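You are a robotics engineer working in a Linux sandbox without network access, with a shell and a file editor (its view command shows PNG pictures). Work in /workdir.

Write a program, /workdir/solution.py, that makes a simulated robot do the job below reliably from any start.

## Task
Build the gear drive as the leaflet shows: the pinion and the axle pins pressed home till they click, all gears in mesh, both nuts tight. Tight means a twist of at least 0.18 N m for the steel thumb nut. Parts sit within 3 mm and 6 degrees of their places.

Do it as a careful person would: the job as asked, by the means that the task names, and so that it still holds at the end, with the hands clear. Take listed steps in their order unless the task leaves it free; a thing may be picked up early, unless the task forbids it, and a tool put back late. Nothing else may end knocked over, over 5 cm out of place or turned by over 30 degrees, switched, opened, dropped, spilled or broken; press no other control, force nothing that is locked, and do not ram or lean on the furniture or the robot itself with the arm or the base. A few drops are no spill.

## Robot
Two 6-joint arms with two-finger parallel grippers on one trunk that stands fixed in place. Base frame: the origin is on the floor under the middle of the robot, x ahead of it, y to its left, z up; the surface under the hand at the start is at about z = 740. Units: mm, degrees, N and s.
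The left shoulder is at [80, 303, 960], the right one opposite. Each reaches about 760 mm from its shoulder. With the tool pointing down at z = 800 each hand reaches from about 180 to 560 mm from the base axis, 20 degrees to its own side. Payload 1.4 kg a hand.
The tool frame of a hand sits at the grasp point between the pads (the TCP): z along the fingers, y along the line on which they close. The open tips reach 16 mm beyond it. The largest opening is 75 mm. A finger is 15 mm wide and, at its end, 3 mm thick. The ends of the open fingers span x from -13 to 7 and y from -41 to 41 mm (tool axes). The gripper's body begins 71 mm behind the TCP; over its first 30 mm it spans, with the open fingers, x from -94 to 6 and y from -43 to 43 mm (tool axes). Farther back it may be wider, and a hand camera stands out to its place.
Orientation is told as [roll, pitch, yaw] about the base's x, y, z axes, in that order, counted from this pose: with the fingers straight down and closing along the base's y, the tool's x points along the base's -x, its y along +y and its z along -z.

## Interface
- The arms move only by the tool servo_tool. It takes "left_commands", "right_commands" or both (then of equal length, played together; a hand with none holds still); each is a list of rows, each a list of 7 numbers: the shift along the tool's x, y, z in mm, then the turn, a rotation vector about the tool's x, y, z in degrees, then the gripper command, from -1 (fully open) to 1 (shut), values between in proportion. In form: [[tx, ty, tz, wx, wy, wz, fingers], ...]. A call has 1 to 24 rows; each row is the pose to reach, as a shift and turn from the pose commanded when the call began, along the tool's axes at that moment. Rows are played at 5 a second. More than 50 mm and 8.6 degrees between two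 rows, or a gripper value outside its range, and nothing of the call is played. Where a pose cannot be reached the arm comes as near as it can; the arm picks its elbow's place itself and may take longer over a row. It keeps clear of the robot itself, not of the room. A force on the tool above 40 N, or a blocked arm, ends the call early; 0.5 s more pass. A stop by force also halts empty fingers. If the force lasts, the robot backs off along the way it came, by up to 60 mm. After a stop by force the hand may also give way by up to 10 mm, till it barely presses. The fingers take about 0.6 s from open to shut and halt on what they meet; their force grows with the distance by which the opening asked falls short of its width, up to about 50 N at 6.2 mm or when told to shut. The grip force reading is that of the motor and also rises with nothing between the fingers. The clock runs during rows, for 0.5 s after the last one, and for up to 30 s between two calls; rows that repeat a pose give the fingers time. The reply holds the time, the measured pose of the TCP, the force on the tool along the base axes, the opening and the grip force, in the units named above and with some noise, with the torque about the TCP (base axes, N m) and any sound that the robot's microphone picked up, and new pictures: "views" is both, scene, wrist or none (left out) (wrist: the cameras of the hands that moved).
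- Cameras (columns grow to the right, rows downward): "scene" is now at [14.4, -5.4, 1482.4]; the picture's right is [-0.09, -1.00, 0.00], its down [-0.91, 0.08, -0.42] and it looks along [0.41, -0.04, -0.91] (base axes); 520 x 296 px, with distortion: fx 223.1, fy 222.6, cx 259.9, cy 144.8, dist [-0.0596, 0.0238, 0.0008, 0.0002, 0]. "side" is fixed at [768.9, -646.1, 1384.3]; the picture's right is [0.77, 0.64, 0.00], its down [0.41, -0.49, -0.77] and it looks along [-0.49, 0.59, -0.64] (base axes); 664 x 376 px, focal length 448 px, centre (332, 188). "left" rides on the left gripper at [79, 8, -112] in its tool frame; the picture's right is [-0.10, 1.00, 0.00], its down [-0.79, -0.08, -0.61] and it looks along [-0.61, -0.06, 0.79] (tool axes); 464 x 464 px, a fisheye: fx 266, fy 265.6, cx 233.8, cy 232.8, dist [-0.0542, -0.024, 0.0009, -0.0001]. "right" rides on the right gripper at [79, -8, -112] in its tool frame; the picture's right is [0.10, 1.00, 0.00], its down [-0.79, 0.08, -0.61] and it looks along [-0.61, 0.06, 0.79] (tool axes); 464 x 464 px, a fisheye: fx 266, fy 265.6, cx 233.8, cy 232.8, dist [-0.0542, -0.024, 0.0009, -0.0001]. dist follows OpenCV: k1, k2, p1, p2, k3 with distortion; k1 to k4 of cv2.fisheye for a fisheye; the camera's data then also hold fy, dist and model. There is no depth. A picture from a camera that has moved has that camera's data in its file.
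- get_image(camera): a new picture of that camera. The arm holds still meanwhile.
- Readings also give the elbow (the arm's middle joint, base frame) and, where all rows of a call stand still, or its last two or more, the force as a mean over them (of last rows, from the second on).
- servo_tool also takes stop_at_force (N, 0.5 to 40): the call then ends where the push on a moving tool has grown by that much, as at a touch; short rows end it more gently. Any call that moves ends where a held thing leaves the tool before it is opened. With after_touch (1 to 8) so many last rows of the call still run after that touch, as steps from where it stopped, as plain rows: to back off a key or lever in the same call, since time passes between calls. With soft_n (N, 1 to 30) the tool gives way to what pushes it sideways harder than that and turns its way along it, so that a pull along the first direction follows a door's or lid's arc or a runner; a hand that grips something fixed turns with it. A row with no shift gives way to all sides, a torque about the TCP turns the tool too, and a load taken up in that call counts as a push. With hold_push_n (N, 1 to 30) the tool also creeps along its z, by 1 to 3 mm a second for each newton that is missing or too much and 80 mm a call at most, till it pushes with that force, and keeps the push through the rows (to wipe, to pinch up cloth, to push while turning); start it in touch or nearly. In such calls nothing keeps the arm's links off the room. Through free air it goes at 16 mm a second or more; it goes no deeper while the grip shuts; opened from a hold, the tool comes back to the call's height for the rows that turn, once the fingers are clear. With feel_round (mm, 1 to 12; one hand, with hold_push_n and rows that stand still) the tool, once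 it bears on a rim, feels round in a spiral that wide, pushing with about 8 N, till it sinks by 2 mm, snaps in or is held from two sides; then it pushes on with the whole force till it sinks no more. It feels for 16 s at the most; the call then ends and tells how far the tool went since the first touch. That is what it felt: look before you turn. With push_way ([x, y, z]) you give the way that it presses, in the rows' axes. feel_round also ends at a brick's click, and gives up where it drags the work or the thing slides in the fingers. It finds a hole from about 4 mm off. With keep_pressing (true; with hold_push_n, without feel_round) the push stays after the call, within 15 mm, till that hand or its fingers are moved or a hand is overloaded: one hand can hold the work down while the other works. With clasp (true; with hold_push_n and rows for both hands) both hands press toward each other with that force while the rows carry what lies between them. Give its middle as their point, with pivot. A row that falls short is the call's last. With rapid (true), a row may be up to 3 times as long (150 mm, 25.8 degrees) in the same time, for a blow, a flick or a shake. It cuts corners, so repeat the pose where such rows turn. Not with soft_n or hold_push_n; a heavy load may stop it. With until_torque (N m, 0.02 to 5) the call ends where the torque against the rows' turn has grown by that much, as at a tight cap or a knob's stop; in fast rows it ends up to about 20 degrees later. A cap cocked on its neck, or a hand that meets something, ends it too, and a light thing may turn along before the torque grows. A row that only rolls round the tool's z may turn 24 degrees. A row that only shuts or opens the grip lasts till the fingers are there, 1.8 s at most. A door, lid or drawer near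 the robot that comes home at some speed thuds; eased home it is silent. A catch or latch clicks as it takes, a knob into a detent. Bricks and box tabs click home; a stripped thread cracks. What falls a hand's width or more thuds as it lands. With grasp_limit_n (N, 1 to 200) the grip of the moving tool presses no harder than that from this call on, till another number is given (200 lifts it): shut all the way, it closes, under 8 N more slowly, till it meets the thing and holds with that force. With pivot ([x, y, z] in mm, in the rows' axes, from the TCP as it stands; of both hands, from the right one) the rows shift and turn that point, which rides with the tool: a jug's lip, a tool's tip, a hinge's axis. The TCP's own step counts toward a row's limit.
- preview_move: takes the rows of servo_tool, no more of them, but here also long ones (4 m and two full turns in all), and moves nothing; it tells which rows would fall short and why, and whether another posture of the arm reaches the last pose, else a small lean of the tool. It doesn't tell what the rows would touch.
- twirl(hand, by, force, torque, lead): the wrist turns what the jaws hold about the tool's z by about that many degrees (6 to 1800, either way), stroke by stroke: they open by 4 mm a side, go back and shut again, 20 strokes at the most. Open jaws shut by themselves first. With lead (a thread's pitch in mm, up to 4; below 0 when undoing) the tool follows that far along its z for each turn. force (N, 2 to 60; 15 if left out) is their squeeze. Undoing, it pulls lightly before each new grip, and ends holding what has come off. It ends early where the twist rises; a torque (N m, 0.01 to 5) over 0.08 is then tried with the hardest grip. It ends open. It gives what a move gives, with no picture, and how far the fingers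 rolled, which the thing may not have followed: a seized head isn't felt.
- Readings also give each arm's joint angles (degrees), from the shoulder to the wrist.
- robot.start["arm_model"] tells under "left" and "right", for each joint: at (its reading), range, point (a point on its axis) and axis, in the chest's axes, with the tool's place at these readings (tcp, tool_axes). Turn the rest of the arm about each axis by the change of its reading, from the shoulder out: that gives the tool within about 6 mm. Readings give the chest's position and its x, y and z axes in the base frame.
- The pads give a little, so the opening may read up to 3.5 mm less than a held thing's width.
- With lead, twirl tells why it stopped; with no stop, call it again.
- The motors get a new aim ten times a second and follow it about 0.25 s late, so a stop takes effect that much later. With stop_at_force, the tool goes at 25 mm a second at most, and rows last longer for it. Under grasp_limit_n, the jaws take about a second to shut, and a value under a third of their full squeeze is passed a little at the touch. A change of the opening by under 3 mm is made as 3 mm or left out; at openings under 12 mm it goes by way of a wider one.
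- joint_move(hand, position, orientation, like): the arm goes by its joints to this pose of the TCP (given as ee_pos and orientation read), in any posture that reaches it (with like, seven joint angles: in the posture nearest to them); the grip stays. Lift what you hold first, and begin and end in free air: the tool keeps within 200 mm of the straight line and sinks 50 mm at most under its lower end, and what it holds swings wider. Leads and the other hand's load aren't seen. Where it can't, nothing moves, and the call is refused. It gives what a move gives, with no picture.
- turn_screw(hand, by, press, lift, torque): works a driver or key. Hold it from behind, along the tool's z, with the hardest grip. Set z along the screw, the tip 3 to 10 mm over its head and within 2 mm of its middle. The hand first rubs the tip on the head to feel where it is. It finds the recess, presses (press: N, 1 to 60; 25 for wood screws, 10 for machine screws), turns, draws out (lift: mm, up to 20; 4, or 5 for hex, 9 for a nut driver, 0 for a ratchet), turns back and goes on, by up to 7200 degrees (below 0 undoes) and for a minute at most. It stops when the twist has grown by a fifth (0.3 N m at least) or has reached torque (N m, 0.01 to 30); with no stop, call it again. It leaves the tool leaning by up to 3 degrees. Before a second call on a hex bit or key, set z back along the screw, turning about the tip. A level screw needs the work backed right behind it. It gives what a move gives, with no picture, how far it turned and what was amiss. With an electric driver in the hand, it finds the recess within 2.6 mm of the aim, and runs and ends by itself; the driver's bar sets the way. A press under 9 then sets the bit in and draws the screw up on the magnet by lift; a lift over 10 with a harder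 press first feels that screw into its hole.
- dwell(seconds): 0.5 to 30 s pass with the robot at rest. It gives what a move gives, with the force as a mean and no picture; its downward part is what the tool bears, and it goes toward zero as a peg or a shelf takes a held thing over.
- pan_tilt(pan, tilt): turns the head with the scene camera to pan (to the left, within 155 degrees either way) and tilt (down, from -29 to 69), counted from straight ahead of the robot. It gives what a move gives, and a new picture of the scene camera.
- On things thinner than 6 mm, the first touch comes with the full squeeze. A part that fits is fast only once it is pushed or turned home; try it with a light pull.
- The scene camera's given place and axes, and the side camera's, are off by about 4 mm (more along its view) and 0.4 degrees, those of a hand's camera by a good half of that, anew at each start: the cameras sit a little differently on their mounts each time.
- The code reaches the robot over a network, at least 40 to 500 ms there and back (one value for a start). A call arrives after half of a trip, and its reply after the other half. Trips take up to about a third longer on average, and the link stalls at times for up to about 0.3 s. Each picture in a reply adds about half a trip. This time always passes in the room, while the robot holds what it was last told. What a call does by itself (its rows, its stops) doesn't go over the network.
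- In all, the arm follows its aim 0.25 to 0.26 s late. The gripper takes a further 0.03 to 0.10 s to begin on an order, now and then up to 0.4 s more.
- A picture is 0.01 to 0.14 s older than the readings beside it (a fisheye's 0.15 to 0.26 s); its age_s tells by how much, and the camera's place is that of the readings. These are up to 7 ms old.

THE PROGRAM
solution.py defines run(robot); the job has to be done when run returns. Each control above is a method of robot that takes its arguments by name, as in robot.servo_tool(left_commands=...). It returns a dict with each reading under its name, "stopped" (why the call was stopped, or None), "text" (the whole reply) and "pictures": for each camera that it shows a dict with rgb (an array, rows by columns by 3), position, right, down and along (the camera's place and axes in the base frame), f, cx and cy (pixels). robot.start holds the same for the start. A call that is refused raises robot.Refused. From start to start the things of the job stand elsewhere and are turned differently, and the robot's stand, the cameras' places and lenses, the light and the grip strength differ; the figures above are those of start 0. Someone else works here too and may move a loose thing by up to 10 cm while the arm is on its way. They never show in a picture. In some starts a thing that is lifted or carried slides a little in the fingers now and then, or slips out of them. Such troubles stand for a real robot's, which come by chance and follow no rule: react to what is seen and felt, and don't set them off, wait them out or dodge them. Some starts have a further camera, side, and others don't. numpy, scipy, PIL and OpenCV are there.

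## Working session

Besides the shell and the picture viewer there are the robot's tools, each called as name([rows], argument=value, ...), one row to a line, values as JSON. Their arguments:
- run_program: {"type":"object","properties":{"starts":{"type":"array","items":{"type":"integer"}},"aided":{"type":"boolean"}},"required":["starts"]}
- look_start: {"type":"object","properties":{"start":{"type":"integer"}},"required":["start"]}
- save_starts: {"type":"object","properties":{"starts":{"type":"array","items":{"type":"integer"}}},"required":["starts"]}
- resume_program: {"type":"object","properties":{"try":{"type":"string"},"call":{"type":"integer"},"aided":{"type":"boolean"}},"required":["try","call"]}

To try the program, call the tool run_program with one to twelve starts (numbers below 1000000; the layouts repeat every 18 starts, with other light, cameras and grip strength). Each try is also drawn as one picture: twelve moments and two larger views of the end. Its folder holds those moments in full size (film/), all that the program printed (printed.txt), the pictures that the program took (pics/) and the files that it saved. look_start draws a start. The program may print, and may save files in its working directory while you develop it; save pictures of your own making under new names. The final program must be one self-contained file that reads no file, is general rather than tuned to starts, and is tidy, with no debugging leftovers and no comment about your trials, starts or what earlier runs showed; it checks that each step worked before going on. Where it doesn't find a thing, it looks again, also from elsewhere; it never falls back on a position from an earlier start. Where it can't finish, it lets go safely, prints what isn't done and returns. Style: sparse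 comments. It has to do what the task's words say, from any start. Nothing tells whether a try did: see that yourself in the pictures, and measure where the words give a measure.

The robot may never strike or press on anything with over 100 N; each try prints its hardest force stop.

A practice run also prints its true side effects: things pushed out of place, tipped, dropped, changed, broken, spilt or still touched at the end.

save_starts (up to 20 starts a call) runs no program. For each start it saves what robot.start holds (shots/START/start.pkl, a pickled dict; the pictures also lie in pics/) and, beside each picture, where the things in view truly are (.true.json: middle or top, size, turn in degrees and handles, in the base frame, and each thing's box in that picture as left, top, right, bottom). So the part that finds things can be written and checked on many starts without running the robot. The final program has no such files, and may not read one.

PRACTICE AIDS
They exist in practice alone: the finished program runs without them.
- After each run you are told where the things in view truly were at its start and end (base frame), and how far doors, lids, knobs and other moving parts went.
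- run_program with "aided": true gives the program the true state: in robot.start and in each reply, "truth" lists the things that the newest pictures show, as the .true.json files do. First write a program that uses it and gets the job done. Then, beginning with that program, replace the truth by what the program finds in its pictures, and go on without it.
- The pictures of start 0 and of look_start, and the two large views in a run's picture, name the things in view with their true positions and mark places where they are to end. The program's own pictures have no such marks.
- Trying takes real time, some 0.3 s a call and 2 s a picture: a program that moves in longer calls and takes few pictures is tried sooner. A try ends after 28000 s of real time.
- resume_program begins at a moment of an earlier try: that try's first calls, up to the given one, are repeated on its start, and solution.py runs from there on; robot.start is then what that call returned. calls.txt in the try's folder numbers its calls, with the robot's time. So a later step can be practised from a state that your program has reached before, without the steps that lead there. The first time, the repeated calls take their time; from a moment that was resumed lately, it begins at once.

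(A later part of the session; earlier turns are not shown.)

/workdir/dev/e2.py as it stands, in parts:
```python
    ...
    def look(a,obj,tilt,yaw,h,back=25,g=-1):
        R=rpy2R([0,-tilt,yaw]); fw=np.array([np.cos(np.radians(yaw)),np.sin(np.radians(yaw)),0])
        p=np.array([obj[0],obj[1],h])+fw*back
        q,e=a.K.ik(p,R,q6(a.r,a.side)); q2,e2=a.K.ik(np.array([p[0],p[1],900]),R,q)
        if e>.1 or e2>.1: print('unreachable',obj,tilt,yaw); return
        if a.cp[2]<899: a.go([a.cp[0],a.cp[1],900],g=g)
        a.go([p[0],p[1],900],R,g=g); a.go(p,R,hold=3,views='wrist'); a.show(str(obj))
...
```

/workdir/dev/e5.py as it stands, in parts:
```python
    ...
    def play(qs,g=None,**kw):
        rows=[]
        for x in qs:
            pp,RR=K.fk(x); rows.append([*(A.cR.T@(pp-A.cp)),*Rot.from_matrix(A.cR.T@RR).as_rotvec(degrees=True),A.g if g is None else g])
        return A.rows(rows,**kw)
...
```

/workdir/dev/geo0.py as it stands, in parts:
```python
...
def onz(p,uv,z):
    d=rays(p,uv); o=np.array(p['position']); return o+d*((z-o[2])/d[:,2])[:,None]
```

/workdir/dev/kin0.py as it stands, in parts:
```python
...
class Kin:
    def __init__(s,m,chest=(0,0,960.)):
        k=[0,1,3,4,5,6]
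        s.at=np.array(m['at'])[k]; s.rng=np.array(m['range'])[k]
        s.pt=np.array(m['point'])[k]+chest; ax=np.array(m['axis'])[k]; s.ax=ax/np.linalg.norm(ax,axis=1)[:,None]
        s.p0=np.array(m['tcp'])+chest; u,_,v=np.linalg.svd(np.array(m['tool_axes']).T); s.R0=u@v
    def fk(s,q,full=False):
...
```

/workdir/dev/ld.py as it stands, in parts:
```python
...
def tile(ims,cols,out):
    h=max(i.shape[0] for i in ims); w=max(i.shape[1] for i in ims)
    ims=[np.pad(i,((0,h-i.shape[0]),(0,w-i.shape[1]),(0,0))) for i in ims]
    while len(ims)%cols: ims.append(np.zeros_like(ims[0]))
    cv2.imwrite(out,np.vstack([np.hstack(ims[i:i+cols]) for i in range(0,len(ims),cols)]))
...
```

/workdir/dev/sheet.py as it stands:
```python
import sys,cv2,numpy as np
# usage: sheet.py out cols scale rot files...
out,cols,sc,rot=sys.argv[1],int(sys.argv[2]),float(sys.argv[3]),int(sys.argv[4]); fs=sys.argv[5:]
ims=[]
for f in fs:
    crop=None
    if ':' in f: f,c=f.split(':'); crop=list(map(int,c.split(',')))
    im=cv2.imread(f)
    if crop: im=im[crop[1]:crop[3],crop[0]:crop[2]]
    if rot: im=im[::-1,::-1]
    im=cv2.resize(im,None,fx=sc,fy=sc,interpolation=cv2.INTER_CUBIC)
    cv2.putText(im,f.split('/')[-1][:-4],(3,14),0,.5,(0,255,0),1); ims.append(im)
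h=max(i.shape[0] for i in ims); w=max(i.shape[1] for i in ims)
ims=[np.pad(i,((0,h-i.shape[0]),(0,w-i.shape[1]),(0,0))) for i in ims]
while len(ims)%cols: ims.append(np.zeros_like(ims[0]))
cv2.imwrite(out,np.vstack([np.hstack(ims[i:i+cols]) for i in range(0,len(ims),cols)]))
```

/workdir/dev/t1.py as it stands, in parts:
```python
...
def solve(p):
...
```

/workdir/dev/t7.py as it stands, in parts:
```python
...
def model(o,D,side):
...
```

```bash
cd /workdir/dev && python3 sheet.py ../v/a.png 3 1.2 0 ../runs/004_start0/pics/*scene.png ../shots/{1,2,8,10,12}/pics/000_scene.png; ls ../runs/004_start0/pics | head -5
```

```text
000_left.json
000_left.png
000_right.json
000_right.png
000_scene.json
```

View /workdir/v/a.png

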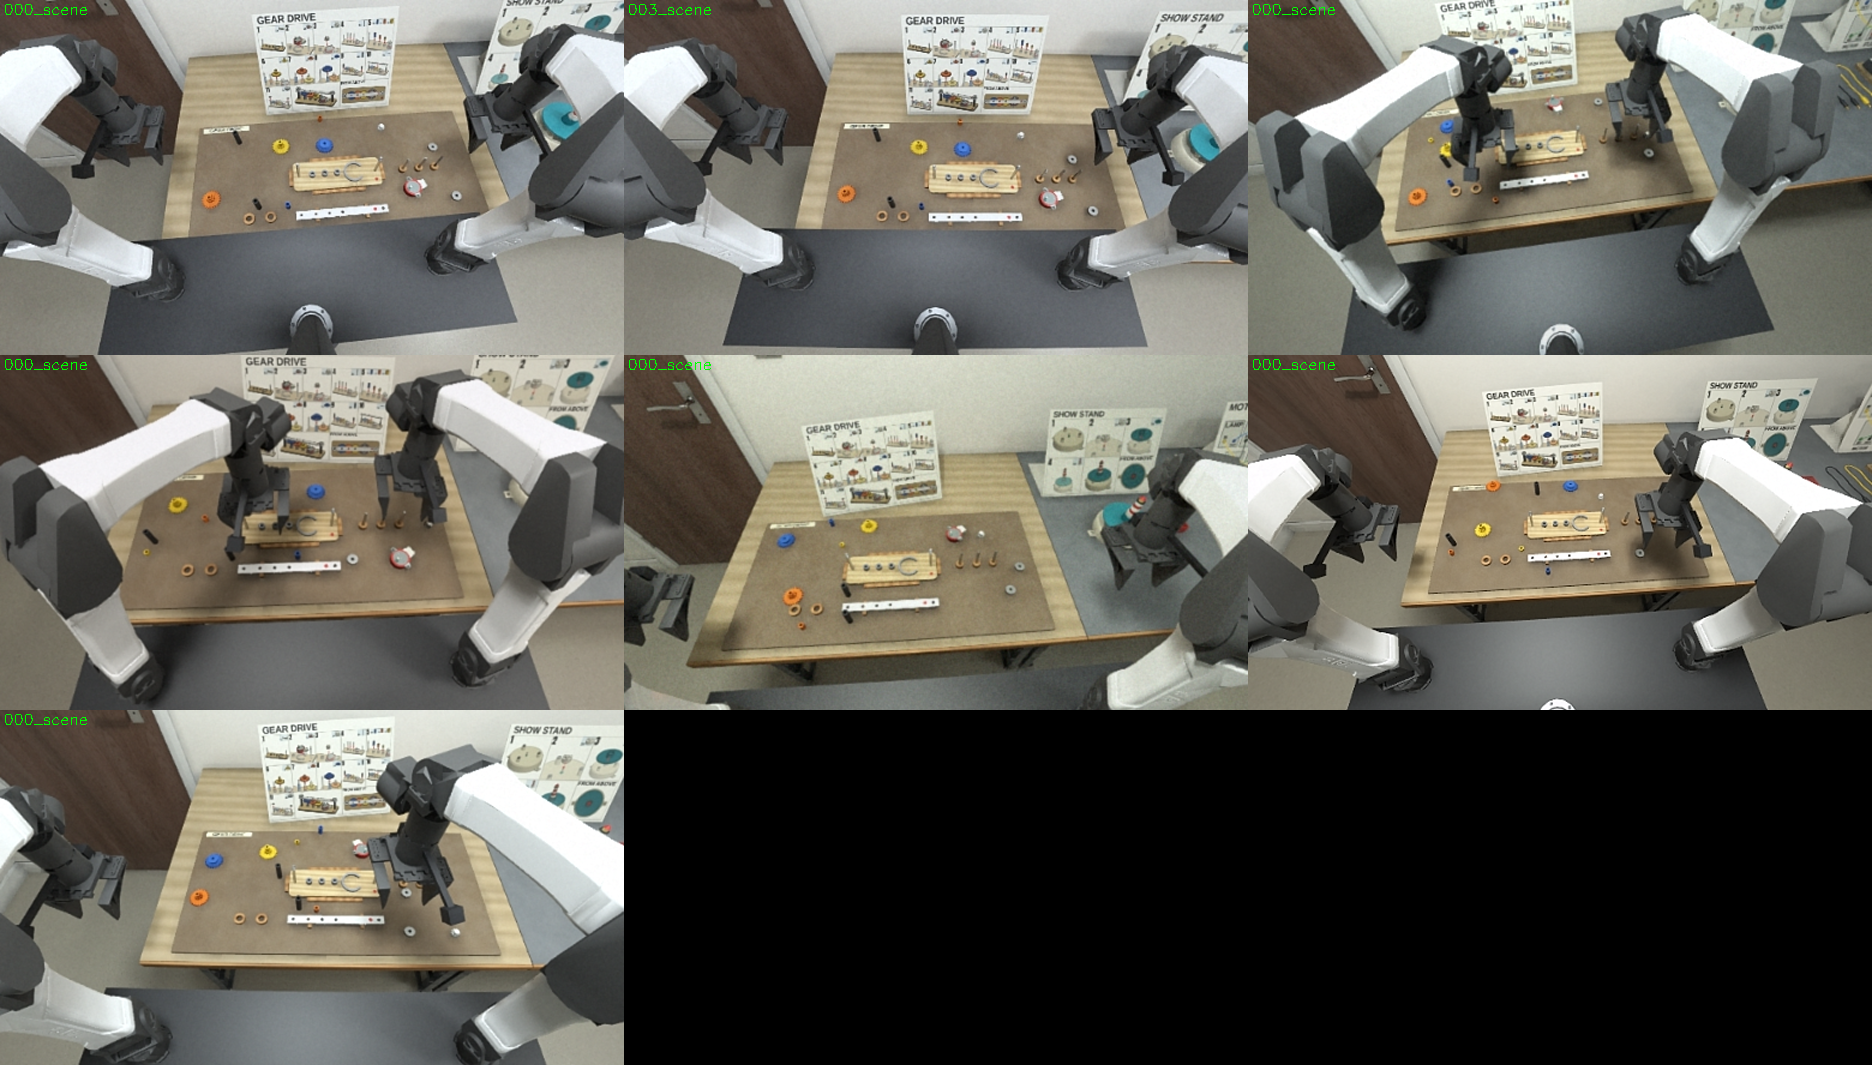

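```bash
mkdir -p /workdir/src && cd /workdir/src && cat > a_geometry.py <<'E'
"""Builds the gear drive of the leaflet.

All places are in the frame of the base plate: x along it toward the red dot,
y away from the robot, z up from the mat. Lengths are in mm, joints in degrees.
"""
from dataclasses import dataclass, field

import cv2
import numpy as np
from scipy.spatial.transform import Rotation

UP = np.array([0.0, 0.0, 1.0])
FINGERS_DOWN = np.diag([-1.0, 1.0, -1.0, 1.0])


class Trouble(Exception):
    """A step did not work."""


# ---------------------------------------------------------------- geometry

def frame(at=(0, 0, 0), turn=(0, 0, 0)):
    """Poses from places and rotation vectors in degrees, one or many."""
    at, turn = np.broadcast_arrays(np.array(at, float), np.array(turn, float))
    pose = np.tile(np.eye(4), at.shape[:-1] + (1, 1))
    turns = Rotation.from_rotvec(np.radians(turn).reshape(-1, 3)).as_matrix()
    pose[..., :3, :3] = turns.reshape(at.shape + (3,))
    pose[..., :3, 3] = at
    return pose


def twist(six):
    six = np.asarray(six, float)
    return frame(six[..., :3], six[..., 3:6])


def untwist(pose):
    turn = Rotation.from_matrix(pose[..., :3, :3].reshape(-1, 3, 3)).as_rotvec(degrees=True)
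    return np.concatenate([pose[..., :3, 3], turn.reshape(pose.shape[:-2] + (3,))], -1)


def spin(degrees):
    return frame(turn=np.multiply.outer(degrees, UP))


def inverse(pose):
    return np.linalg.inv(pose)


def moved(pose, points):
    points = np.asarray(points, float)
    if pose.ndim == 2:
        return points @ pose[:3, :3].T + pose[:3, 3]
    return points @ pose[..., :3, :3].swapaxes(-1, -2) + pose[..., None, :3, 3]


def norm(vectors):
    return np.linalg.norm(vectors, axis=-1)


def unit(vectors):
    vectors = np.asarray(vectors, float)
    return vectors / (norm(vectors)[..., None] + 1e-12)


def radial(degrees):
    angle = np.radians(degrees)
    return np.stack([np.cos(angle), np.sin(angle), 0 * angle], -1)


def heading(pose):
    return np.degrees(np.arctan2(pose[..., 1, 0], pose[..., 0, 0]))


def lean(pose):
    return np.degrees(np.arccos(np.clip(pose[..., 2, 2], -1, 1)))


def wrapped(degrees, period=360):
    return (degrees + period / 2) % period - period / 2


def grid(*axes):
    return np.stack(np.meshgrid(*axes, indexing='ij'), -1).reshape(-1, len(axes)).astype(float)


def blocked(points, eye, cylinders):
    """Which points are hidden from the eye by upright cylinders (x, y, radius, foot, top)."""
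    if not len(cylinders):
        return np.zeros(len(points), bool)
    x, y, radius, foot, top = np.asarray(cylinders, float).T
    ray = eye - points
    rise = np.where(abs(ray[:, 2:]) < 1e-6, 1e-6, ray[:, 2:])
    a, b = (foot + 0.1 - points[:, 2:]) / rise, (top - 0.1 - points[:, 2:]) / rise
    enter, leave = np.maximum(np.minimum(a, b), 0), np.minimum(np.maximum(a, b), 1)
    off, way = points[:, None, :2] - np.c_[x, y], ray[:, None, :2]
    nearest = np.clip(-(off * way).sum(2) / ((way * way).sum(2) + 1e-9), enter, leave)
    return ((leave > enter) & (norm(off + nearest[..., None] * way) < radius - 0.1)).any(1)
E
cat > b_edges.py <<'E'


# ---------------------------------------------------------------- edge models
# An edge point is a row of 12: place, tangent, outward way, and the colour step
# from outside to inside (zero where any step will do).

ANY = (0, 0, 0)
LIGHT = (0.45, 0.45, 0.45)
DARK = (-0.45, -0.45, -0.45)
PALE = (0, 1, 0)
GREY = (-1.3, -0.3, 1.8)
RED = (0.6, -0.9, 0)
YELLOW = (0.2, 0.6, -1)
ORANGE = (0.9, -0.3, -0.8)
BLUE = (-0.8, 0, 0.8)
WOOD = (1.2, 0, -0.8)


def edge_rows(places, tangents, outward, step):
    places = np.asarray(places, float)
    return np.hstack([np.broadcast_to(np.asarray(a, float), places.shape)
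                      for a in (places, tangents, outward, step)])


def arc(centre, radius, step=ANY, first=0, last=360, gap=1.2):
    count = max(5, int(radius * np.radians(last - first) / gap))
    out = radial(first + (np.arange(count) + 0.5) * (last - first) / count)
    return edge_rows(np.array(centre) + radius * out, np.cross(UP, out), out, step)


def line(a, b, outward, step=ANY, gap=2.0):
    a, b = np.array(a, float), np.array(b, float)
    count = max(1, int(norm(b - a) / gap))
    return edge_rows(a + np.outer((np.arange(count) + 0.5) / count, b - a), unit(b - a), outward, step)


def outline(corners, height, step=ANY, gap=2.0):
    """The edges along corners that run counterclockwise."""
    corners = np.c_[corners, np.full(len(corners), height)]
    return np.vstack([line(a, b, np.cross(unit(b - a), UP), step, gap)
                      for a, b in zip(corners, corners[1:])])


def facing(edges, eye):
    return ((eye - edges[:, :3]) * edges[:, 6:9]).sum(1) > 0


def top_rim(edges, eye, crease=LIGHT):
    """A top's outline: where its wall shows, it is only a crease."""
    edges[facing(edges, eye), 9:] = crease
    return edges


def flanks(centre, radius, foot, top, eye, step):
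    way = eye[:2] - centre
    half = np.degrees(np.arccos(min(1, radius / norm(way))))
    middle = np.degrees(np.arctan2(way[1], way[0]))
    return np.vstack([line(np.r_[centre, foot] + radius * out, np.r_[centre, top] + radius * out, out, step, 1.2)
                      for out in radial(middle + np.array([-half, half]))])


def drum(centre, radius, foot, top, eye, step, crease=LIGHT):
    low = arc((*centre, foot), radius, step)
    return np.vstack([top_rim(arc((*centre, top), radius, step), eye, crease), low[facing(low, eye)],
                      flanks(centre, radius, foot, top, eye, step)])


def cog(teeth, radius, foot, top, eye, step):
    pitch = 360 / teeth
    profile = [(radius - TOOTH['depth'], -TOOTH['root']), (radius, -TOOTH['tip']),
               (radius, TOOTH['tip']), (radius - TOOTH['depth'], TOOTH['root'])]
    corners = np.vstack([moved(spin(pitch * k), np.c_[profile, np.zeros(4)]) for k in range(teeth + 1)])
    rim = outline(corners[:4 * teeth + 1, :2], top, step, 2.0)
    low = outline(corners[:4 * teeth + 1, :2], foot, step, 2.0)
    toward = (unit(low[:, :2]) * unit(eye[:2] - low[:, :2])).sum(1) > 0.5
    low = low[toward & facing(low, eye) & (norm(low[:, :2]) > radius - 2)]
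    return np.vstack([top_rim(rim, eye), low])


TOOTH = dict(depth=4.5, root=2.0, tip=0.6)
E
cat > c_view.py <<'E'


# ---------------------------------------------------------------- pictures

MAT_COLOUR = np.array([140, 121, 98], np.float32)


def finger_thickness(depth):
    return 3.25 + 0.076 * depth + 0.004 * depth ** 2


def finger_back(depth):
    return -7.5 - 0.81 * depth


def in_gripper(points, opening, margin):
    x, y, z = np.moveaxis(points, -1, 0)
    depth = np.clip(16 - z, 0, 60)
    side = abs(y) - opening / 2
    finger = ((z < 16 + margin) & (x < 7 + margin) & (x > finger_back(depth) - margin)
              & (side > -margin) & (side < finger_thickness(depth) + margin))
    return finger | ((z < -58) & (x < 10) & (abs(y) < 60))


def sample(image, pixels):
    flat = pixels.reshape(-1, 2).astype(np.float32)
    padded = np.pad(flat, ((0, 1024 - len(flat) % 1024), (0, 0))).reshape(-1, 1024, 2)
    values = cv2.remap(image, padded, None, cv2.INTER_LINEAR, borderMode=cv2.BORDER_REPLICATE)
    return values.reshape(-1, *image.shape[2:])[:len(flat)].reshape(pixels.shape[:-1] + image.shape[2:])


class View:
    """A picture with its lens, its pose and what the hand hides in it."""

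    def __init__(self, picture):
        self.rgb = picture['rgb'].astype(np.float32)
        self.size = np.array(self.rgb.shape[1::-1])
        self.focal = np.array([picture['f'], picture.get('fy', picture['f'])])
        self.centre = np.array([picture['cx'], picture['cy']])
        self.fisheye = picture.get('model') == 'fisheye'
        self.dist = np.array(picture.get('dist', np.zeros(5)), float)
        axes = np.array([picture['right'], picture['down'], picture['along']], float).T
        self.pose = frame(picture['position'], Rotation.from_matrix(axes).as_rotvec(degrees=True))
        self.mount = None
        self.opening = 75.0
        self.held = []
        self.blurs = {}

    def pixels(self, points):
        """Pixels of points given in the camera's frame."""
        x, y, z = np.moveaxis(points, -1, 0)
        k = self.dist
        if self.fisheye:
            r = np.hypot(x, y) + 1e-9
            angle = np.minimum(np.arctan2(r, z), 1.3)
            s = angle * angle
            scale = angle * (1 + s * (k[0] + s * (k[1] + s * (k[2] + s * k[3])))) / r
            return np.stack([x * scale, y * scale], -1) * self.focal + self.centre
        x, y = x / np.maximum(z, 1e-3), y / np.maximum(z, 1e-3)
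        s = np.minimum(x * x + y * y, 4)
        scale = 1 + s * (k[0] + s * (k[1] + s * k[4]))
        bent = [x * scale + 2 * k[2] * x * y + k[3] * (s + 2 * x * x),
                y * scale + 2 * k[3] * x * y + k[2] * (s + 2 * y * y)]
        return np.stack(bent, -1) * self.focal + self.centre

    def shows(self, points, margin=1.5):
        """Which points of the camera's frame are in the picture and not behind the hand."""
        pixels = self.pixels(points)
        seen = ((pixels > 4) & (pixels < self.size - 5)).all(-1) & (points[..., 2] > 0)
        if self.fisheye:
            seen &= norm(pixels - self.centre) < 0.92 * self.focal[0]
        if self.mount is None:
            return seen
        near = points[seen]
        steps = np.minimum(np.arange(50, 190, 2.5), norm(near)[:, None] - 2)
        rays = moved(self.mount, unit(near)[:, None] * steps[..., None])
        free = ~in_gripper(rays, self.opening, margin).any(1)
        for pose, cylinders in self.held:
            to_part = inverse(pose) @ self.mount
            free &= ~blocked(moved(to_part, near), to_part[:3, 3], cylinders)
        seen[seen] = free
        return seen

    def blurred(self, sigma):
        if sigma not in self.blurs:
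            self.blurs[sigma] = cv2.GaussianBlur(self.rgb, (0, 0), sigma)
        return self.blurs[sigma]

    def balance(self, mat_points):
        """Scales the colours so that the mat looks the same in every picture."""
        points = moved(inverse(self.pose), mat_points)
        colours = sample(self.blurred(1.0), self.pixels(points[self.shows(points, 5)])) + 1
        if len(colours) >= 20:
            green = colours[:, 1:2]
            self.rgb = self.rgb * (MAT_COLOUR / np.median(colours / green, 0) / np.median(green)).astype(np.float32)
            self.blurs = {}


def probe(view, pixels, normals, steps, reach, span):
    """How far along each normal the best colour step lies, and how strong it is."""
    pace = max(0.5, span / 2)
    half = int(round(span / pace))
    count = int(np.ceil(reach / pace)) + 1 + half
    offsets = np.arange(-count, count + 1) * pace
    places = pixels[:, None] + offsets[:, None] * normals[:, None]
    profile = sample(view.blurred(max(0.8, span / 2)), places)
    change = profile[:, :-2 * half] - profile[:, 2 * half:]
    offsets = offsets[half + 1:-half - 1]
    score = np.where(steps.any(1)[:, None], (change * steps[:, None]).sum(2), 0.7 * norm(change))
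    before, here, after = score[:, :-2], score[:, 1:-1], score[:, 2:]
    peaks = np.where((here >= before) & (here > after), np.maximum(here, 0), 0)
    best = np.argmax(np.sqrt(peaks) * np.exp(-0.5 * (offsets / reach) ** 2), 1)
    before, here, after = (a[np.arange(len(best)), best] for a in (before, peaks, after))
    between = np.clip(0.5 * (before - after) / np.minimum(before - 2 * here + after, -1e-6), -0.5, 0.5)
    return offsets[best] + pace * between, here


@dataclass
class Fit:
    values: np.ndarray
    cov: np.ndarray
    edges: np.ndarray
    hits: np.ndarray

    @property
    def share(self):
        return self.hits.sum() / max(len(self.hits), 12)


def fit(view, model, place, cov, reaches, start=None, margin=1.5):
    """Moves a model till its edges lie on the picture's.

    place(values) is the model's pose in the camera's frame; the values are
    expected near zero with covariance cov. One more unknown, the width that
    blur adds to every shape, is fitted along with them.
    """
    count = len(cov)
    values = np.r_[np.zeros(count) if start is None else start, 0.0]
    prior = np.diag(np.r_[np.zeros(count), 0.2 ** -2])
    prior[:count, :count] = np.linalg.inv(cov)
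    nudges = np.vstack([np.zeros(count), 1e-3 * np.eye(count)])
    for reach in reaches:
        pose = place(values[:count])
        edges = model(inverse(pose)[:3, 3], reach > 5)
        edges = edges[view.shows(moved(pose, edges[:, :3]), margin)]
        if len(edges) < 6:
            return Fit(np.zeros(count), cov, edges, np.zeros(len(edges), bool))
        pixels, along, out = (view.pixels(moved(pose, edges[:, :3] + 0.1 * way))
                              for way in (0, edges[:, 3:6], edges[:, 6:9]))
        normals = unit(along - pixels)[:, ::-1] * (-1, 1)
        normals *= np.where(((out - pixels) * normals).sum(1) < 0, -1, 1)[:, None]
        shift, strength = probe(view, pixels, normals, edges[:, 9:], reach, np.clip(reach / 4, 1, 4))
        goal = (pixels * normals).sum(1) + shift
        trust = np.where(strength > 4, np.minimum(strength / 20, 1), 0)
        for scale in (0.7 * reach, 0.4 * reach, max(0.25 * reach, 0.5)):
            tried = (view.pixels(moved(place(values[:count] + nudges), edges[:, :3])) * normals).sum(2)
            miss = tried[0] + values[count] - goal
            slopes = np.c_[(tried[1:] - tried[0]).T / 1e-3, np.ones(len(miss))]
            weight = trust / (1 + (miss / scale) ** 2) ** 2 / (2 * scale) ** 2
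            precision = slopes.T @ (slopes * weight[:, None]) + prior
            values = values - np.linalg.solve(precision, slopes.T @ (weight * miss) + prior @ values)
    return Fit(values[:count], np.linalg.inv(precision)[:count, :count], edges, (trust > 0) & (abs(miss) < 0.8))
E
cd /workdir/dev && cat t2.py | head -40
```

```text
from t1 import *
import t1
from scipy.optimize import least_squares
def fingers(v):
    m=np.zeros((464,464),np.uint8); m[185:]=1; return m>0
t1.fingers=fingers
idx=list(range(13))+list(range(26,32))
keys=['rc','s0','sp','sr','sh','sz','ru','ro','ri','rz','du','dv','dr','hw']
D.update(ro=30,ri=25,sr=9,s0=-74.5,ru=52)
for it in range(6):
    V=[solve(W[i][2])[0] for i in idx]
    rows=[];rs=[];tg=[]
    nk=len(keys); H=np.zeros((nk,nk)); g=np.zeros(nk)
    for v in V:
        M=inv(v.T)@B; eye=inv(M)[:3,3]
        E,ok,T=model(eye,tags=True); uv,n=normals(v,M,E); ok&=v.inside(uv)&(uv[:,1]<185)
        d,st=probe(v,uv,n,E[:,9:],4 if it<3 else 2); ok&=st>8
        J=[]
        for k in keys:
            D2=dict(D); D2[k]+=1e-5; E2=model(eye,D2,tags=True)[0]
            J.append(((v.px(tf(M,E2[:,:3]))-uv)*n).sum(1)/1e-5 if len(E2)==len(E) else 0*d)
        for e in np.eye(6)*1e-5: J.append(((v.px(tf(twist(e)@M,E[:,:3]))-uv)*n).sum(1)/1e-5)
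        J=np.array(J).T[ok]; d=d[ok]; w=1/(1+(d/(2 if it<3 else .6))**2)
        A=J.T@(J*w[:,None]); b=J.T@(w*d); S=A[:nk,nk:]@np.linalg.inv(A[nk:,nk:])
        H+=A[:nk,:nk]-S@A[nk:,:nk]; g+=b[:nk]-S@b[nk:]; rs+=list(d); tg+=list(T[ok])
    dx=np.linalg.solve(H+.01*np.eye(nk),g)
    for k,d in zip(keys,dx): D[k]+=d
    print({k:round(float(D[k]),2) for k in keys})
rs=np.array(rs);tg=np.array(tg)
for t in np.unique(tg): r=rs[tg==t]; print(t,len(r),np.median(r).round(2),(np.median(abs(r-np.median(r)))*1.48).round(2))
out=[]
for i,v in zip(idx,V):
    s,r,p=W[i]; Tt=frame(rpy2R(r[s+'_orientation']),r[s+'_ee_pos']); C=inv(Tt)@v.read; Ttrue=v.T@inv(C)
    print(s,q6(r,s),'dp',Ttrue[:3,3]-Tt[:3,3],'dw',np.degrees(rotvec(Ttrue@inv(Tt))),'tool',np.degrees(rotvec(inv(Tt)@Ttrue)),'cam',C[:3,3])
    out.append((s,q6(r,s),Tt,Ttrue))
pickle.dump(out,open('err0.pkl','wb'))
```

```bash
cd /workdir/src && cat > d_shapes.py <<'E'


# ---------------------------------------------------------------- the things

DECK = 10.0
SOCKET_TOP = 24.0
SOCKETS = (0.0, -36.6, -73.2)
RING = 50.4
STUDS = (-115.0, 115.0)
STUD_TOP = 93.0
HOLDERS = (200.0, 250.0, 300.0)
MAT = grid(np.arange(-400, 401, 20), np.arange(-180, 191, 20), [0])
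MAT = MAT[(abs(MAT[:, 0]) > 150) | (abs(MAT[:, 1]) > 65)]


class Plate:
    cylinders = [(x, 0, 9, DECK, SOCKET_TOP) for x in SOCKETS] + [(x, 0, 4, DECK, STUD_TOP) for x in STUDS]

    def edges(self, eye, coarse):
        rows = [arc((114.3, -28, DECK), 4.6, RED)]
        for s in (-1, 1):
            rows += [line((-118, 45 * s, DECK), (118, 45 * s, DECK), (0, s, 0), PALE, 3),
                     line((130 * s, -33, DECK), (130 * s, 33, DECK), (s, 0, 0), PALE, 3)]
        for k, corner in enumerate([(118, 33), (-118, 33), (-118, -33), (118, -33)]):
            rows.append(arc((*corner, DECK), 12, PALE, 90 * k, 90 * k + 90, 2.5))
        rims = [arc((x, 0, SOCKET_TOP - 0.2), 9, GREY, gap=1.5) for x in SOCKETS]
        rims += [arc((RING, 0, DECK + 8.1), radius, GREY, 52, 308, 2) for radius in (30.85, 25.15)]
        rims[-1][:, 6:9] *= -1
        rims = np.vstack(rims)
        if coarse:
            rows.append(rims[~facing(rims, eye)])
        else:
            rows += [top_rim(rims, eye)] + [arc((x, 0, SOCKET_TOP - 0.2), 4.25, DARK, gap=1.5) for x in SOCKETS]
        edges = np.vstack(rows)
        return edges[~blocked(edges[:, :3], eye, self.cylinders)]


class Round:
    """A part that stands on its axis, as levels of (radius, foot, top, teeth)."""

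    def __init__(self, name, step, bore, levels, crease=LIGHT):
        self.name, self.step, self.bore, self.levels, self.crease = name, step, bore, levels, crease
        self.height = levels[-1][2]
        self.radius = max(level[0] for level in levels)
        self.teeth = levels[0][3]
        self.cylinders = [(0, 0, radius - (3 if teeth else 0), foot, top) for radius, foot, top, teeth in levels]

    def edges(self, eye, coarse):
        rows = []
        for radius, foot, top, teeth in self.levels:
            if teeth and foot > 0:
                continue
            if teeth and not coarse:
                rows.append(cog(teeth, radius, foot, top, eye, self.step))
            else:
                rows.append(drum((0, 0), radius - (2 if teeth else 0), foot, top, eye, self.step, self.crease))
        if self.bore and not coarse:
            rows.append(arc((0, 0, self.height), self.bore, DARK))
        edges = np.vstack(rows)
        edges = edges[~blocked(edges[:, :3], eye, self.cylinders)]
        before_itself = blocked(edges[:, :3], 2 * edges[:, :3] - eye, self.cylinders)
        edges[before_itself & (edges[:, 9:] == self.step).all(1), 9:] = ANY
        return edges[edges[:, 9:].any(1)] if coarse and any(self.step) else edges


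PINION = Round('white pinion', LIGHT, 0, [(12, 0, 10, 10), (7, 10, 19, 0)])
PIN = Round('axle pin', ANY, 0, [(4, 0, 69, 0)], ANY)
HOLDER = Round('pin holder', WOOD, 0, [(12, 0, 12, 0)])
SPACERS = [Round(f'{colour} spacer', step, 4.4, [(7, 0, height, 0)])
           for colour, step, height in (('yellow', YELLOW, 12), ('orange', ORANGE, 20), ('blue', BLUE, 28))]
GEARS = [Round('yellow gear', YELLOW, 4.3, [(28, 0, 6, 26), (12, 6, 16, 10), (7, 16, 32, 0)]),
         Round('orange gear', ORANGE, 4.3, [(28, 0, 6, 26), (12, 6, 16, 10), (7, 16, 24, 0)]),
         Round('blue gear', BLUE, 4.3, [(28, 0, 6, 26), (16, 13, 16, 0)])]
SLEEVE = Round('black sleeve', DARK, 4.6, [(8, 0, 59, 0)])
NUT = Round('thumb nut', GREY, 3.5, [(13.25, 4, 13, 0)], ANY)
E
cat > e_chain.py <<'E'


# ---------------------------------------------------------------- kinematics

# Spread of what the motors do not know: the plate's pose, each joint's offset and
# its sag under load, the hand's seat, and each joint's play.
ERRORS = np.array([8, 8, 8, 0.4, 0.4, 1] + [2.5] * 6 + [0.01, 0.3, 0.3, 0.5, 0.5, 0.01]
                  + [3, 3, 3, 0.7, 0.7, 0.01] + [0.1] * 6)
PLAY = slice(24, 30)
LINK_WEIGHTS = np.array([0, 12, 9, 4.5, 4, 5]) / 1000


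class Chain:
    """The six joints of an arm, and what has been learnt of their errors."""

    def __init__(self, model, chest):
        self.turning = [i for i, (low, high) in enumerate(model['range']) if high > low]
        self.zero, self.limits, points, axes = (np.array(model[key], float)[self.turning]
                                                for key in ('at', 'range', 'point', 'axis'))
        self.points, self.axes = points + chest, unit(axes)
        hand_turn = Rotation.from_matrix(np.array(model['tool_axes']).T).as_rotvec(degrees=True)
        self.hand = frame(np.array(model['tcp']) + chest, hand_turn)
        self.screws = np.zeros((6, 4, 4))
        self.screws[:, :3, :3] = np.cross(self.axes[:, None], np.eye(3)).swapaxes(1, 2)
        self.screws[:, :3, 3] = np.cross(self.points, self.axes)
        self.squares = self.screws @ self.screws
        self.stand = np.eye(4)
        self.errors = np.zeros(len(ERRORS))
        self.cov = np.diag(ERRORS ** 2)
        self.last_seen = self.zero

    def links(self, joints):
        """The hand's pose as the motors read it, with each joint's point and axis."""
        angles = np.radians(joints - self.zero)[..., None, None]
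        poses = np.eye(4) + np.sin(angles) * self.screws + (1 - np.cos(angles)) * self.squares
        for i in range(1, 6):
            poses[..., i, :, :] = poses[..., i - 1, :, :] @ poses[..., i, :, :]
        turns = poses[..., :3, :3]
        return (poses[..., 5, :, :] @ self.hand,
                (turns @ self.points[..., None])[..., 0] + poses[..., :3, 3],
                (turns @ self.axes[..., None])[..., 0])

    def read(self, joints):
        return self.links(joints)[0]

    def pose(self, joints, errors=None):
        """The hand's true pose over the plate."""
        errors = self.errors if errors is None else errors
        hand, points, axes = self.links(joints)
        middles = (points + np.concatenate([points[..., 1:, :], hand[..., None, :3, 3]], -2)) / 2
        beyond = np.triu(np.ones((6, 6))) * LINK_WEIGHTS
        moments = beyond @ middles - beyond.sum(1)[:, None] * points
        loads = (np.cross(UP, moments) * axes).sum(-1)
        true = joints + errors[..., 6:12] + errors[..., 12:18] * loads + errors[..., PLAY]
        return twist(errors[..., :6]) @ self.stand @ self.read(true) @ twist(errors[..., 18:24])

    def jacobian(self, joints, true=True):
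        """Shift (mm) and turn (degrees) of the hand for a degree of each joint."""
        hand, points, axes = self.links(joints)
        shifts = np.radians(np.cross(axes, hand[..., None, :3, 3] - points))
        turn = self.stand[:3, :3] if true else np.eye(3)
        return np.concatenate([shifts @ turn.T, axes @ turn.T], -1).swapaxes(-1, -2)

    def solve(self, goal, joints, true=True):
        """Joints that bring the hand to goal, and whether they do."""
        joints = np.broadcast_to(joints, goal.shape[:-2] + (6,))
        weights = np.array([1, 1, 1, 4, 4, 4.0])
        low, high = self.limits.T
        for _ in range(25):
            pose = self.pose(joints) if true else self.read(joints)
            miss = untwist(goal @ inverse(pose))
            miss[..., :3] = goal[..., :3, 3] - pose[..., :3, 3]
            miss *= weights
            if norm(miss).max() < 0.02:
                break
            slopes = self.jacobian(joints, true) * weights[:, None]
            across = slopes.swapaxes(-1, -2)
            step = np.linalg.solve(across @ slopes + 0.01 * np.eye(6), across @ miss[..., None])[..., 0]
            step *= np.minimum(1, 20 / (abs(step).max(-1, keepdims=True) + 1e-9))
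            joints = np.clip(joints + step, np.maximum(low, [-180, -180, 20, -180, -180, -180]), high)
        return joints, norm(miss) < 0.2

    def reach(self, goal):
        """Like solve from any posture, and with room left in every joint."""
        local = inverse(self.stand) @ goal
        way = local[..., :2, 3] - self.points[0, :2]
        azimuth = np.degrees(np.arctan2(way[..., 1], way[..., 0]))
        roll = wrapped(azimuth - np.degrees(np.arctan2(-local[..., 0, 1], local[..., 1, 1])))
        seed = np.stack(np.broadcast_arrays(azimuth, 30, 95, 30, 90, np.clip(roll, -110, 110)), -1)
        joints, solved = self.solve(goal, seed)
        return joints, solved & self.roomy(joints)

    def roomy(self, joints):
        low, high = self.limits.T
        return ((joints > low + 6) & (joints < high - 6)).all(-1) & (joints[..., 2] > 33)

    def loosen(self, joints):
        """Forgets the play of the joints that have moved since the last look."""
        kept = np.ones(len(ERRORS))
        kept[PLAY] = 0.95 * np.exp(-abs(joints - self.last_seen) / 15)
        self.errors = self.errors * kept
        self.cov = self.cov * np.outer(kept, kept) + np.diag((1 - kept ** 2) * ERRORS ** 2)
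        self.last_seen = joints

    def doubt(self, joints, mount):
        """How the errors move the camera, and the covariance of its pose."""
        nudges = np.vstack([np.zeros(len(ERRORS)), 1e-3 * np.eye(len(ERRORS))])
        cameras = self.pose(joints, self.errors + nudges) @ mount
        slopes = untwist(inverse(cameras[0]) @ cameras[1:]).T / 1e-3
        return slopes, slopes @ self.cov @ slopes.T + np.diag([0.1] * 3 + [0.03] * 3) ** 2

    def learn(self, joints, mount, shift, cov):
        """Takes in where a picture shows the camera to be."""
        slopes, before = self.doubt(joints, mount)
        gain = self.cov @ slopes.T @ np.linalg.inv(before)
        self.errors = self.errors + gain @ shift
        self.cov = self.cov - gain @ (before - cov) @ gain.T
E
cd /workdir && python3 - <<'E'
import pickle,time
for f in 'a_geometry b_edges c_view d_shapes e_chain'.split(): exec(open(f'src/{f}.py').read())
np.set_printoptions(suppress=True,precision=2,linewidth=170)
st=pickle.load(open('shots/0/start.pkl','rb'))
c=Chain(st['arm_model']['right'],np.array([0,0,960.])); c.stand=inverse(frame((340,-110,749),(0,0,-90)))
print(c.read(c.zero),c.pose(c.zero))
G=grid(np.arange(-200,400,50),np.arange(-150,200,50),[20],np.arange(0,180,20),np.arange(0,50,10))
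T=frame(G[:,:3])@spin(G[:,3])@frame(turn=np.outer(-G[:,4],[0,1,0]))@FINGERS_DOWN
t=time.time(); q,ok=c.reach(T); print(len(T),ok.mean(),time.time()-t)
t=time.time(); q1,ok1=c.reach(T[ok][500]); print(q1,ok1,G[ok][500],time.time()-t)
t=time.time(); print(np.sqrt(np.diag(c.doubt(q1,frame((79,0,-112)))[1])),time.time()-t)
# plinth
L=pickle.load(open('runs/004_start0/log.pkl','rb'))
import sys; sys.path.insert(0,'dev'); import geo0
p=L[3][2]['pictures']['scene']; print(geo0.onz(p,[(260,191.5),(115,190),(400,192),(83,289),(436,290)],893))
E
```

```text
[[  -1.      0.01   -0.01  284.6 ]
 [   0.01    1.     -0.01 -427.8 ]
 [   0.01   -0.01   -1.    965.9 ]
 [   0.      0.      0.      1.  ]] [[ -0.01  -1.     0.01 317.8 ]
 [ -1.     0.01  -0.01 -55.4 ]
 [  0.01  -0.01  -1.   216.9 ]
 [  0.     0.     0.     1.  ]]
3780 0.8232804232804233 0.7178936004638672
[ 47.86  37.83 103.97  27.24 106.83  56.24] True [-100.    0.   20.   80.   20.] 0.001718759536743164
[22.3  19.54 21.5   4.52  3.54  3.87] 0.00043773651123046875
[[ 152.66   -0.26  893.  ]
 [ 154.33  394.6   893.  ]
 [ 148.97 -379.38  893.  ]
 [ -76.89  407.92  893.  ]
 [ -78.7  -404.9   893.  ]]
```

```bash
cd /workdir/dev && python3 t7.py 2>&1 | tail -22
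```

```text
left [  79.37    7.76 -112.09] [-28.44 -31.35  91.76]
right [  79.49   -8.04 -111.98] [-30.59 -27.68  81.1 ]
{'xf': 6.479, 'xb': -5.469, 'zt': 15.577, 't0': 3.198, 'm': 0.17, 'k': 0.935, 'g': 0.168, 'g2': 0.357, 'm2': 0.245}
{'xf': 6.329, 'xb': -6.386, 'zt': 16.001, 't0': 3.124, 'm': 0.112, 'k': 0.843, 'g': 0.267, 'g2': 0.859, 'm2': 0.352}
{'xf': 6.37, 'xb': -7.096, 'zt': 15.809, 't0': 3.225, 'm': 0.082, 'k': 0.827, 'g': 0.153, 'g2': 1.501, 'm2': 0.395}
{'xf': 6.329, 'xb': -7.211, 'zt': 15.608, 't0': 3.254, 'm': 0.075, 'k': 0.822, 'g': 0.076, 'g2': 1.68, 'm2': 0.405}
{'xf': 6.307, 'xb': -7.32, 'zt': 15.465, 't0': 3.247, 'm': 0.075, 'k': 0.816, 'g': 0.059, 'g2': 1.696, 'm2': 0.405}
{'xf': 6.293, 'xb': -7.421, 'zt': 15.333, 't0': 3.243, 'm': 0.076, 'k': 0.811, 'g': 0.058, 'g2': 1.697, 'm2': 0.405}
{'xf': 6.29, 'xb': -7.485, 'zt': 15.214, 't0': 3.245, 'm': 0.076, 'k': 0.81, 'g': 0.06, 'g2': 1.705, 'm2': 0.405}
{'xf': 6.291, 'xb': -7.516, 'zt': 15.056, 't0': 3.25, 'm': 0.076, 'k': 0.809, 'g': 0.065, 'g2': 1.706, 'm2': 0.406}
[-0.6  -0.56 -0.23 -0.04  0.03  0.11  0.19  0.1   0.07  0.13  0.04  0.04  0.   -0.03  0.01 -0.09 -0.1  -0.12 -0.13 -0.02 -0.06 -0.03  0.04 -0.02 -0.03 -0.01  0.03  0.07
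  0.08  0.05 -0.02 -0.25 -0.21 -0.03  0.08  0.16  0.17  0.18  0.15  0.06 -0.06 -0.25 -0.44 -0.68 -0.76 -0.61 -0.37 -0.21 -0.02  0.1   0.22  0.31  0.35  0.32  0.25  0.14
  0.05 -0.19 -0.42 -0.67 -0.    0.03  0.02 -0.55 -0.37 -0.23 -0.06  0.11  0.22  0.28  0.29  0.22  0.2   0.13  0.07  0.06  0.02  0.02 -0.01 -0.01 -0.09 -0.18  0.05 -0.04
 -0.04 -0.02 -0.05 -0.07  0.02  0.05  0.05  0.02  0.02 -0.08 -0.2  -0.15 -0.04  0.06  0.1   0.13  0.17  0.16  0.11 -0.05 -0.23 -0.41 -0.63 -0.75 -0.58 -0.38 -0.16  0.02
  0.09  0.31  0.38  0.36  0.38  0.33  0.28  0.15 -0.05 -0.24 -0.51 -0.04  0.01 -0.02]
[ 0.52  0.02  0.02  0.    0.06 -0.02] [1.06 1.14 2.41 0.07 0.09 0.09]
[[ 1.01  1.04  2.18  0.03  0.23 -0.14]
 [ 1.04  0.15 -4.92 -0.06  0.34 -0.19]
 [-1.08 -0.2   1.4  -0.07 -0.    0.07]
 [ 0.81  0.04  4.68  0.05  0.03 -0.09]
 [ 0.87  0.11  1.95  0.08  0.07  0.02]
 [ 1.57  0.93 -2.9  -0.07  0.13  0.09]]
```

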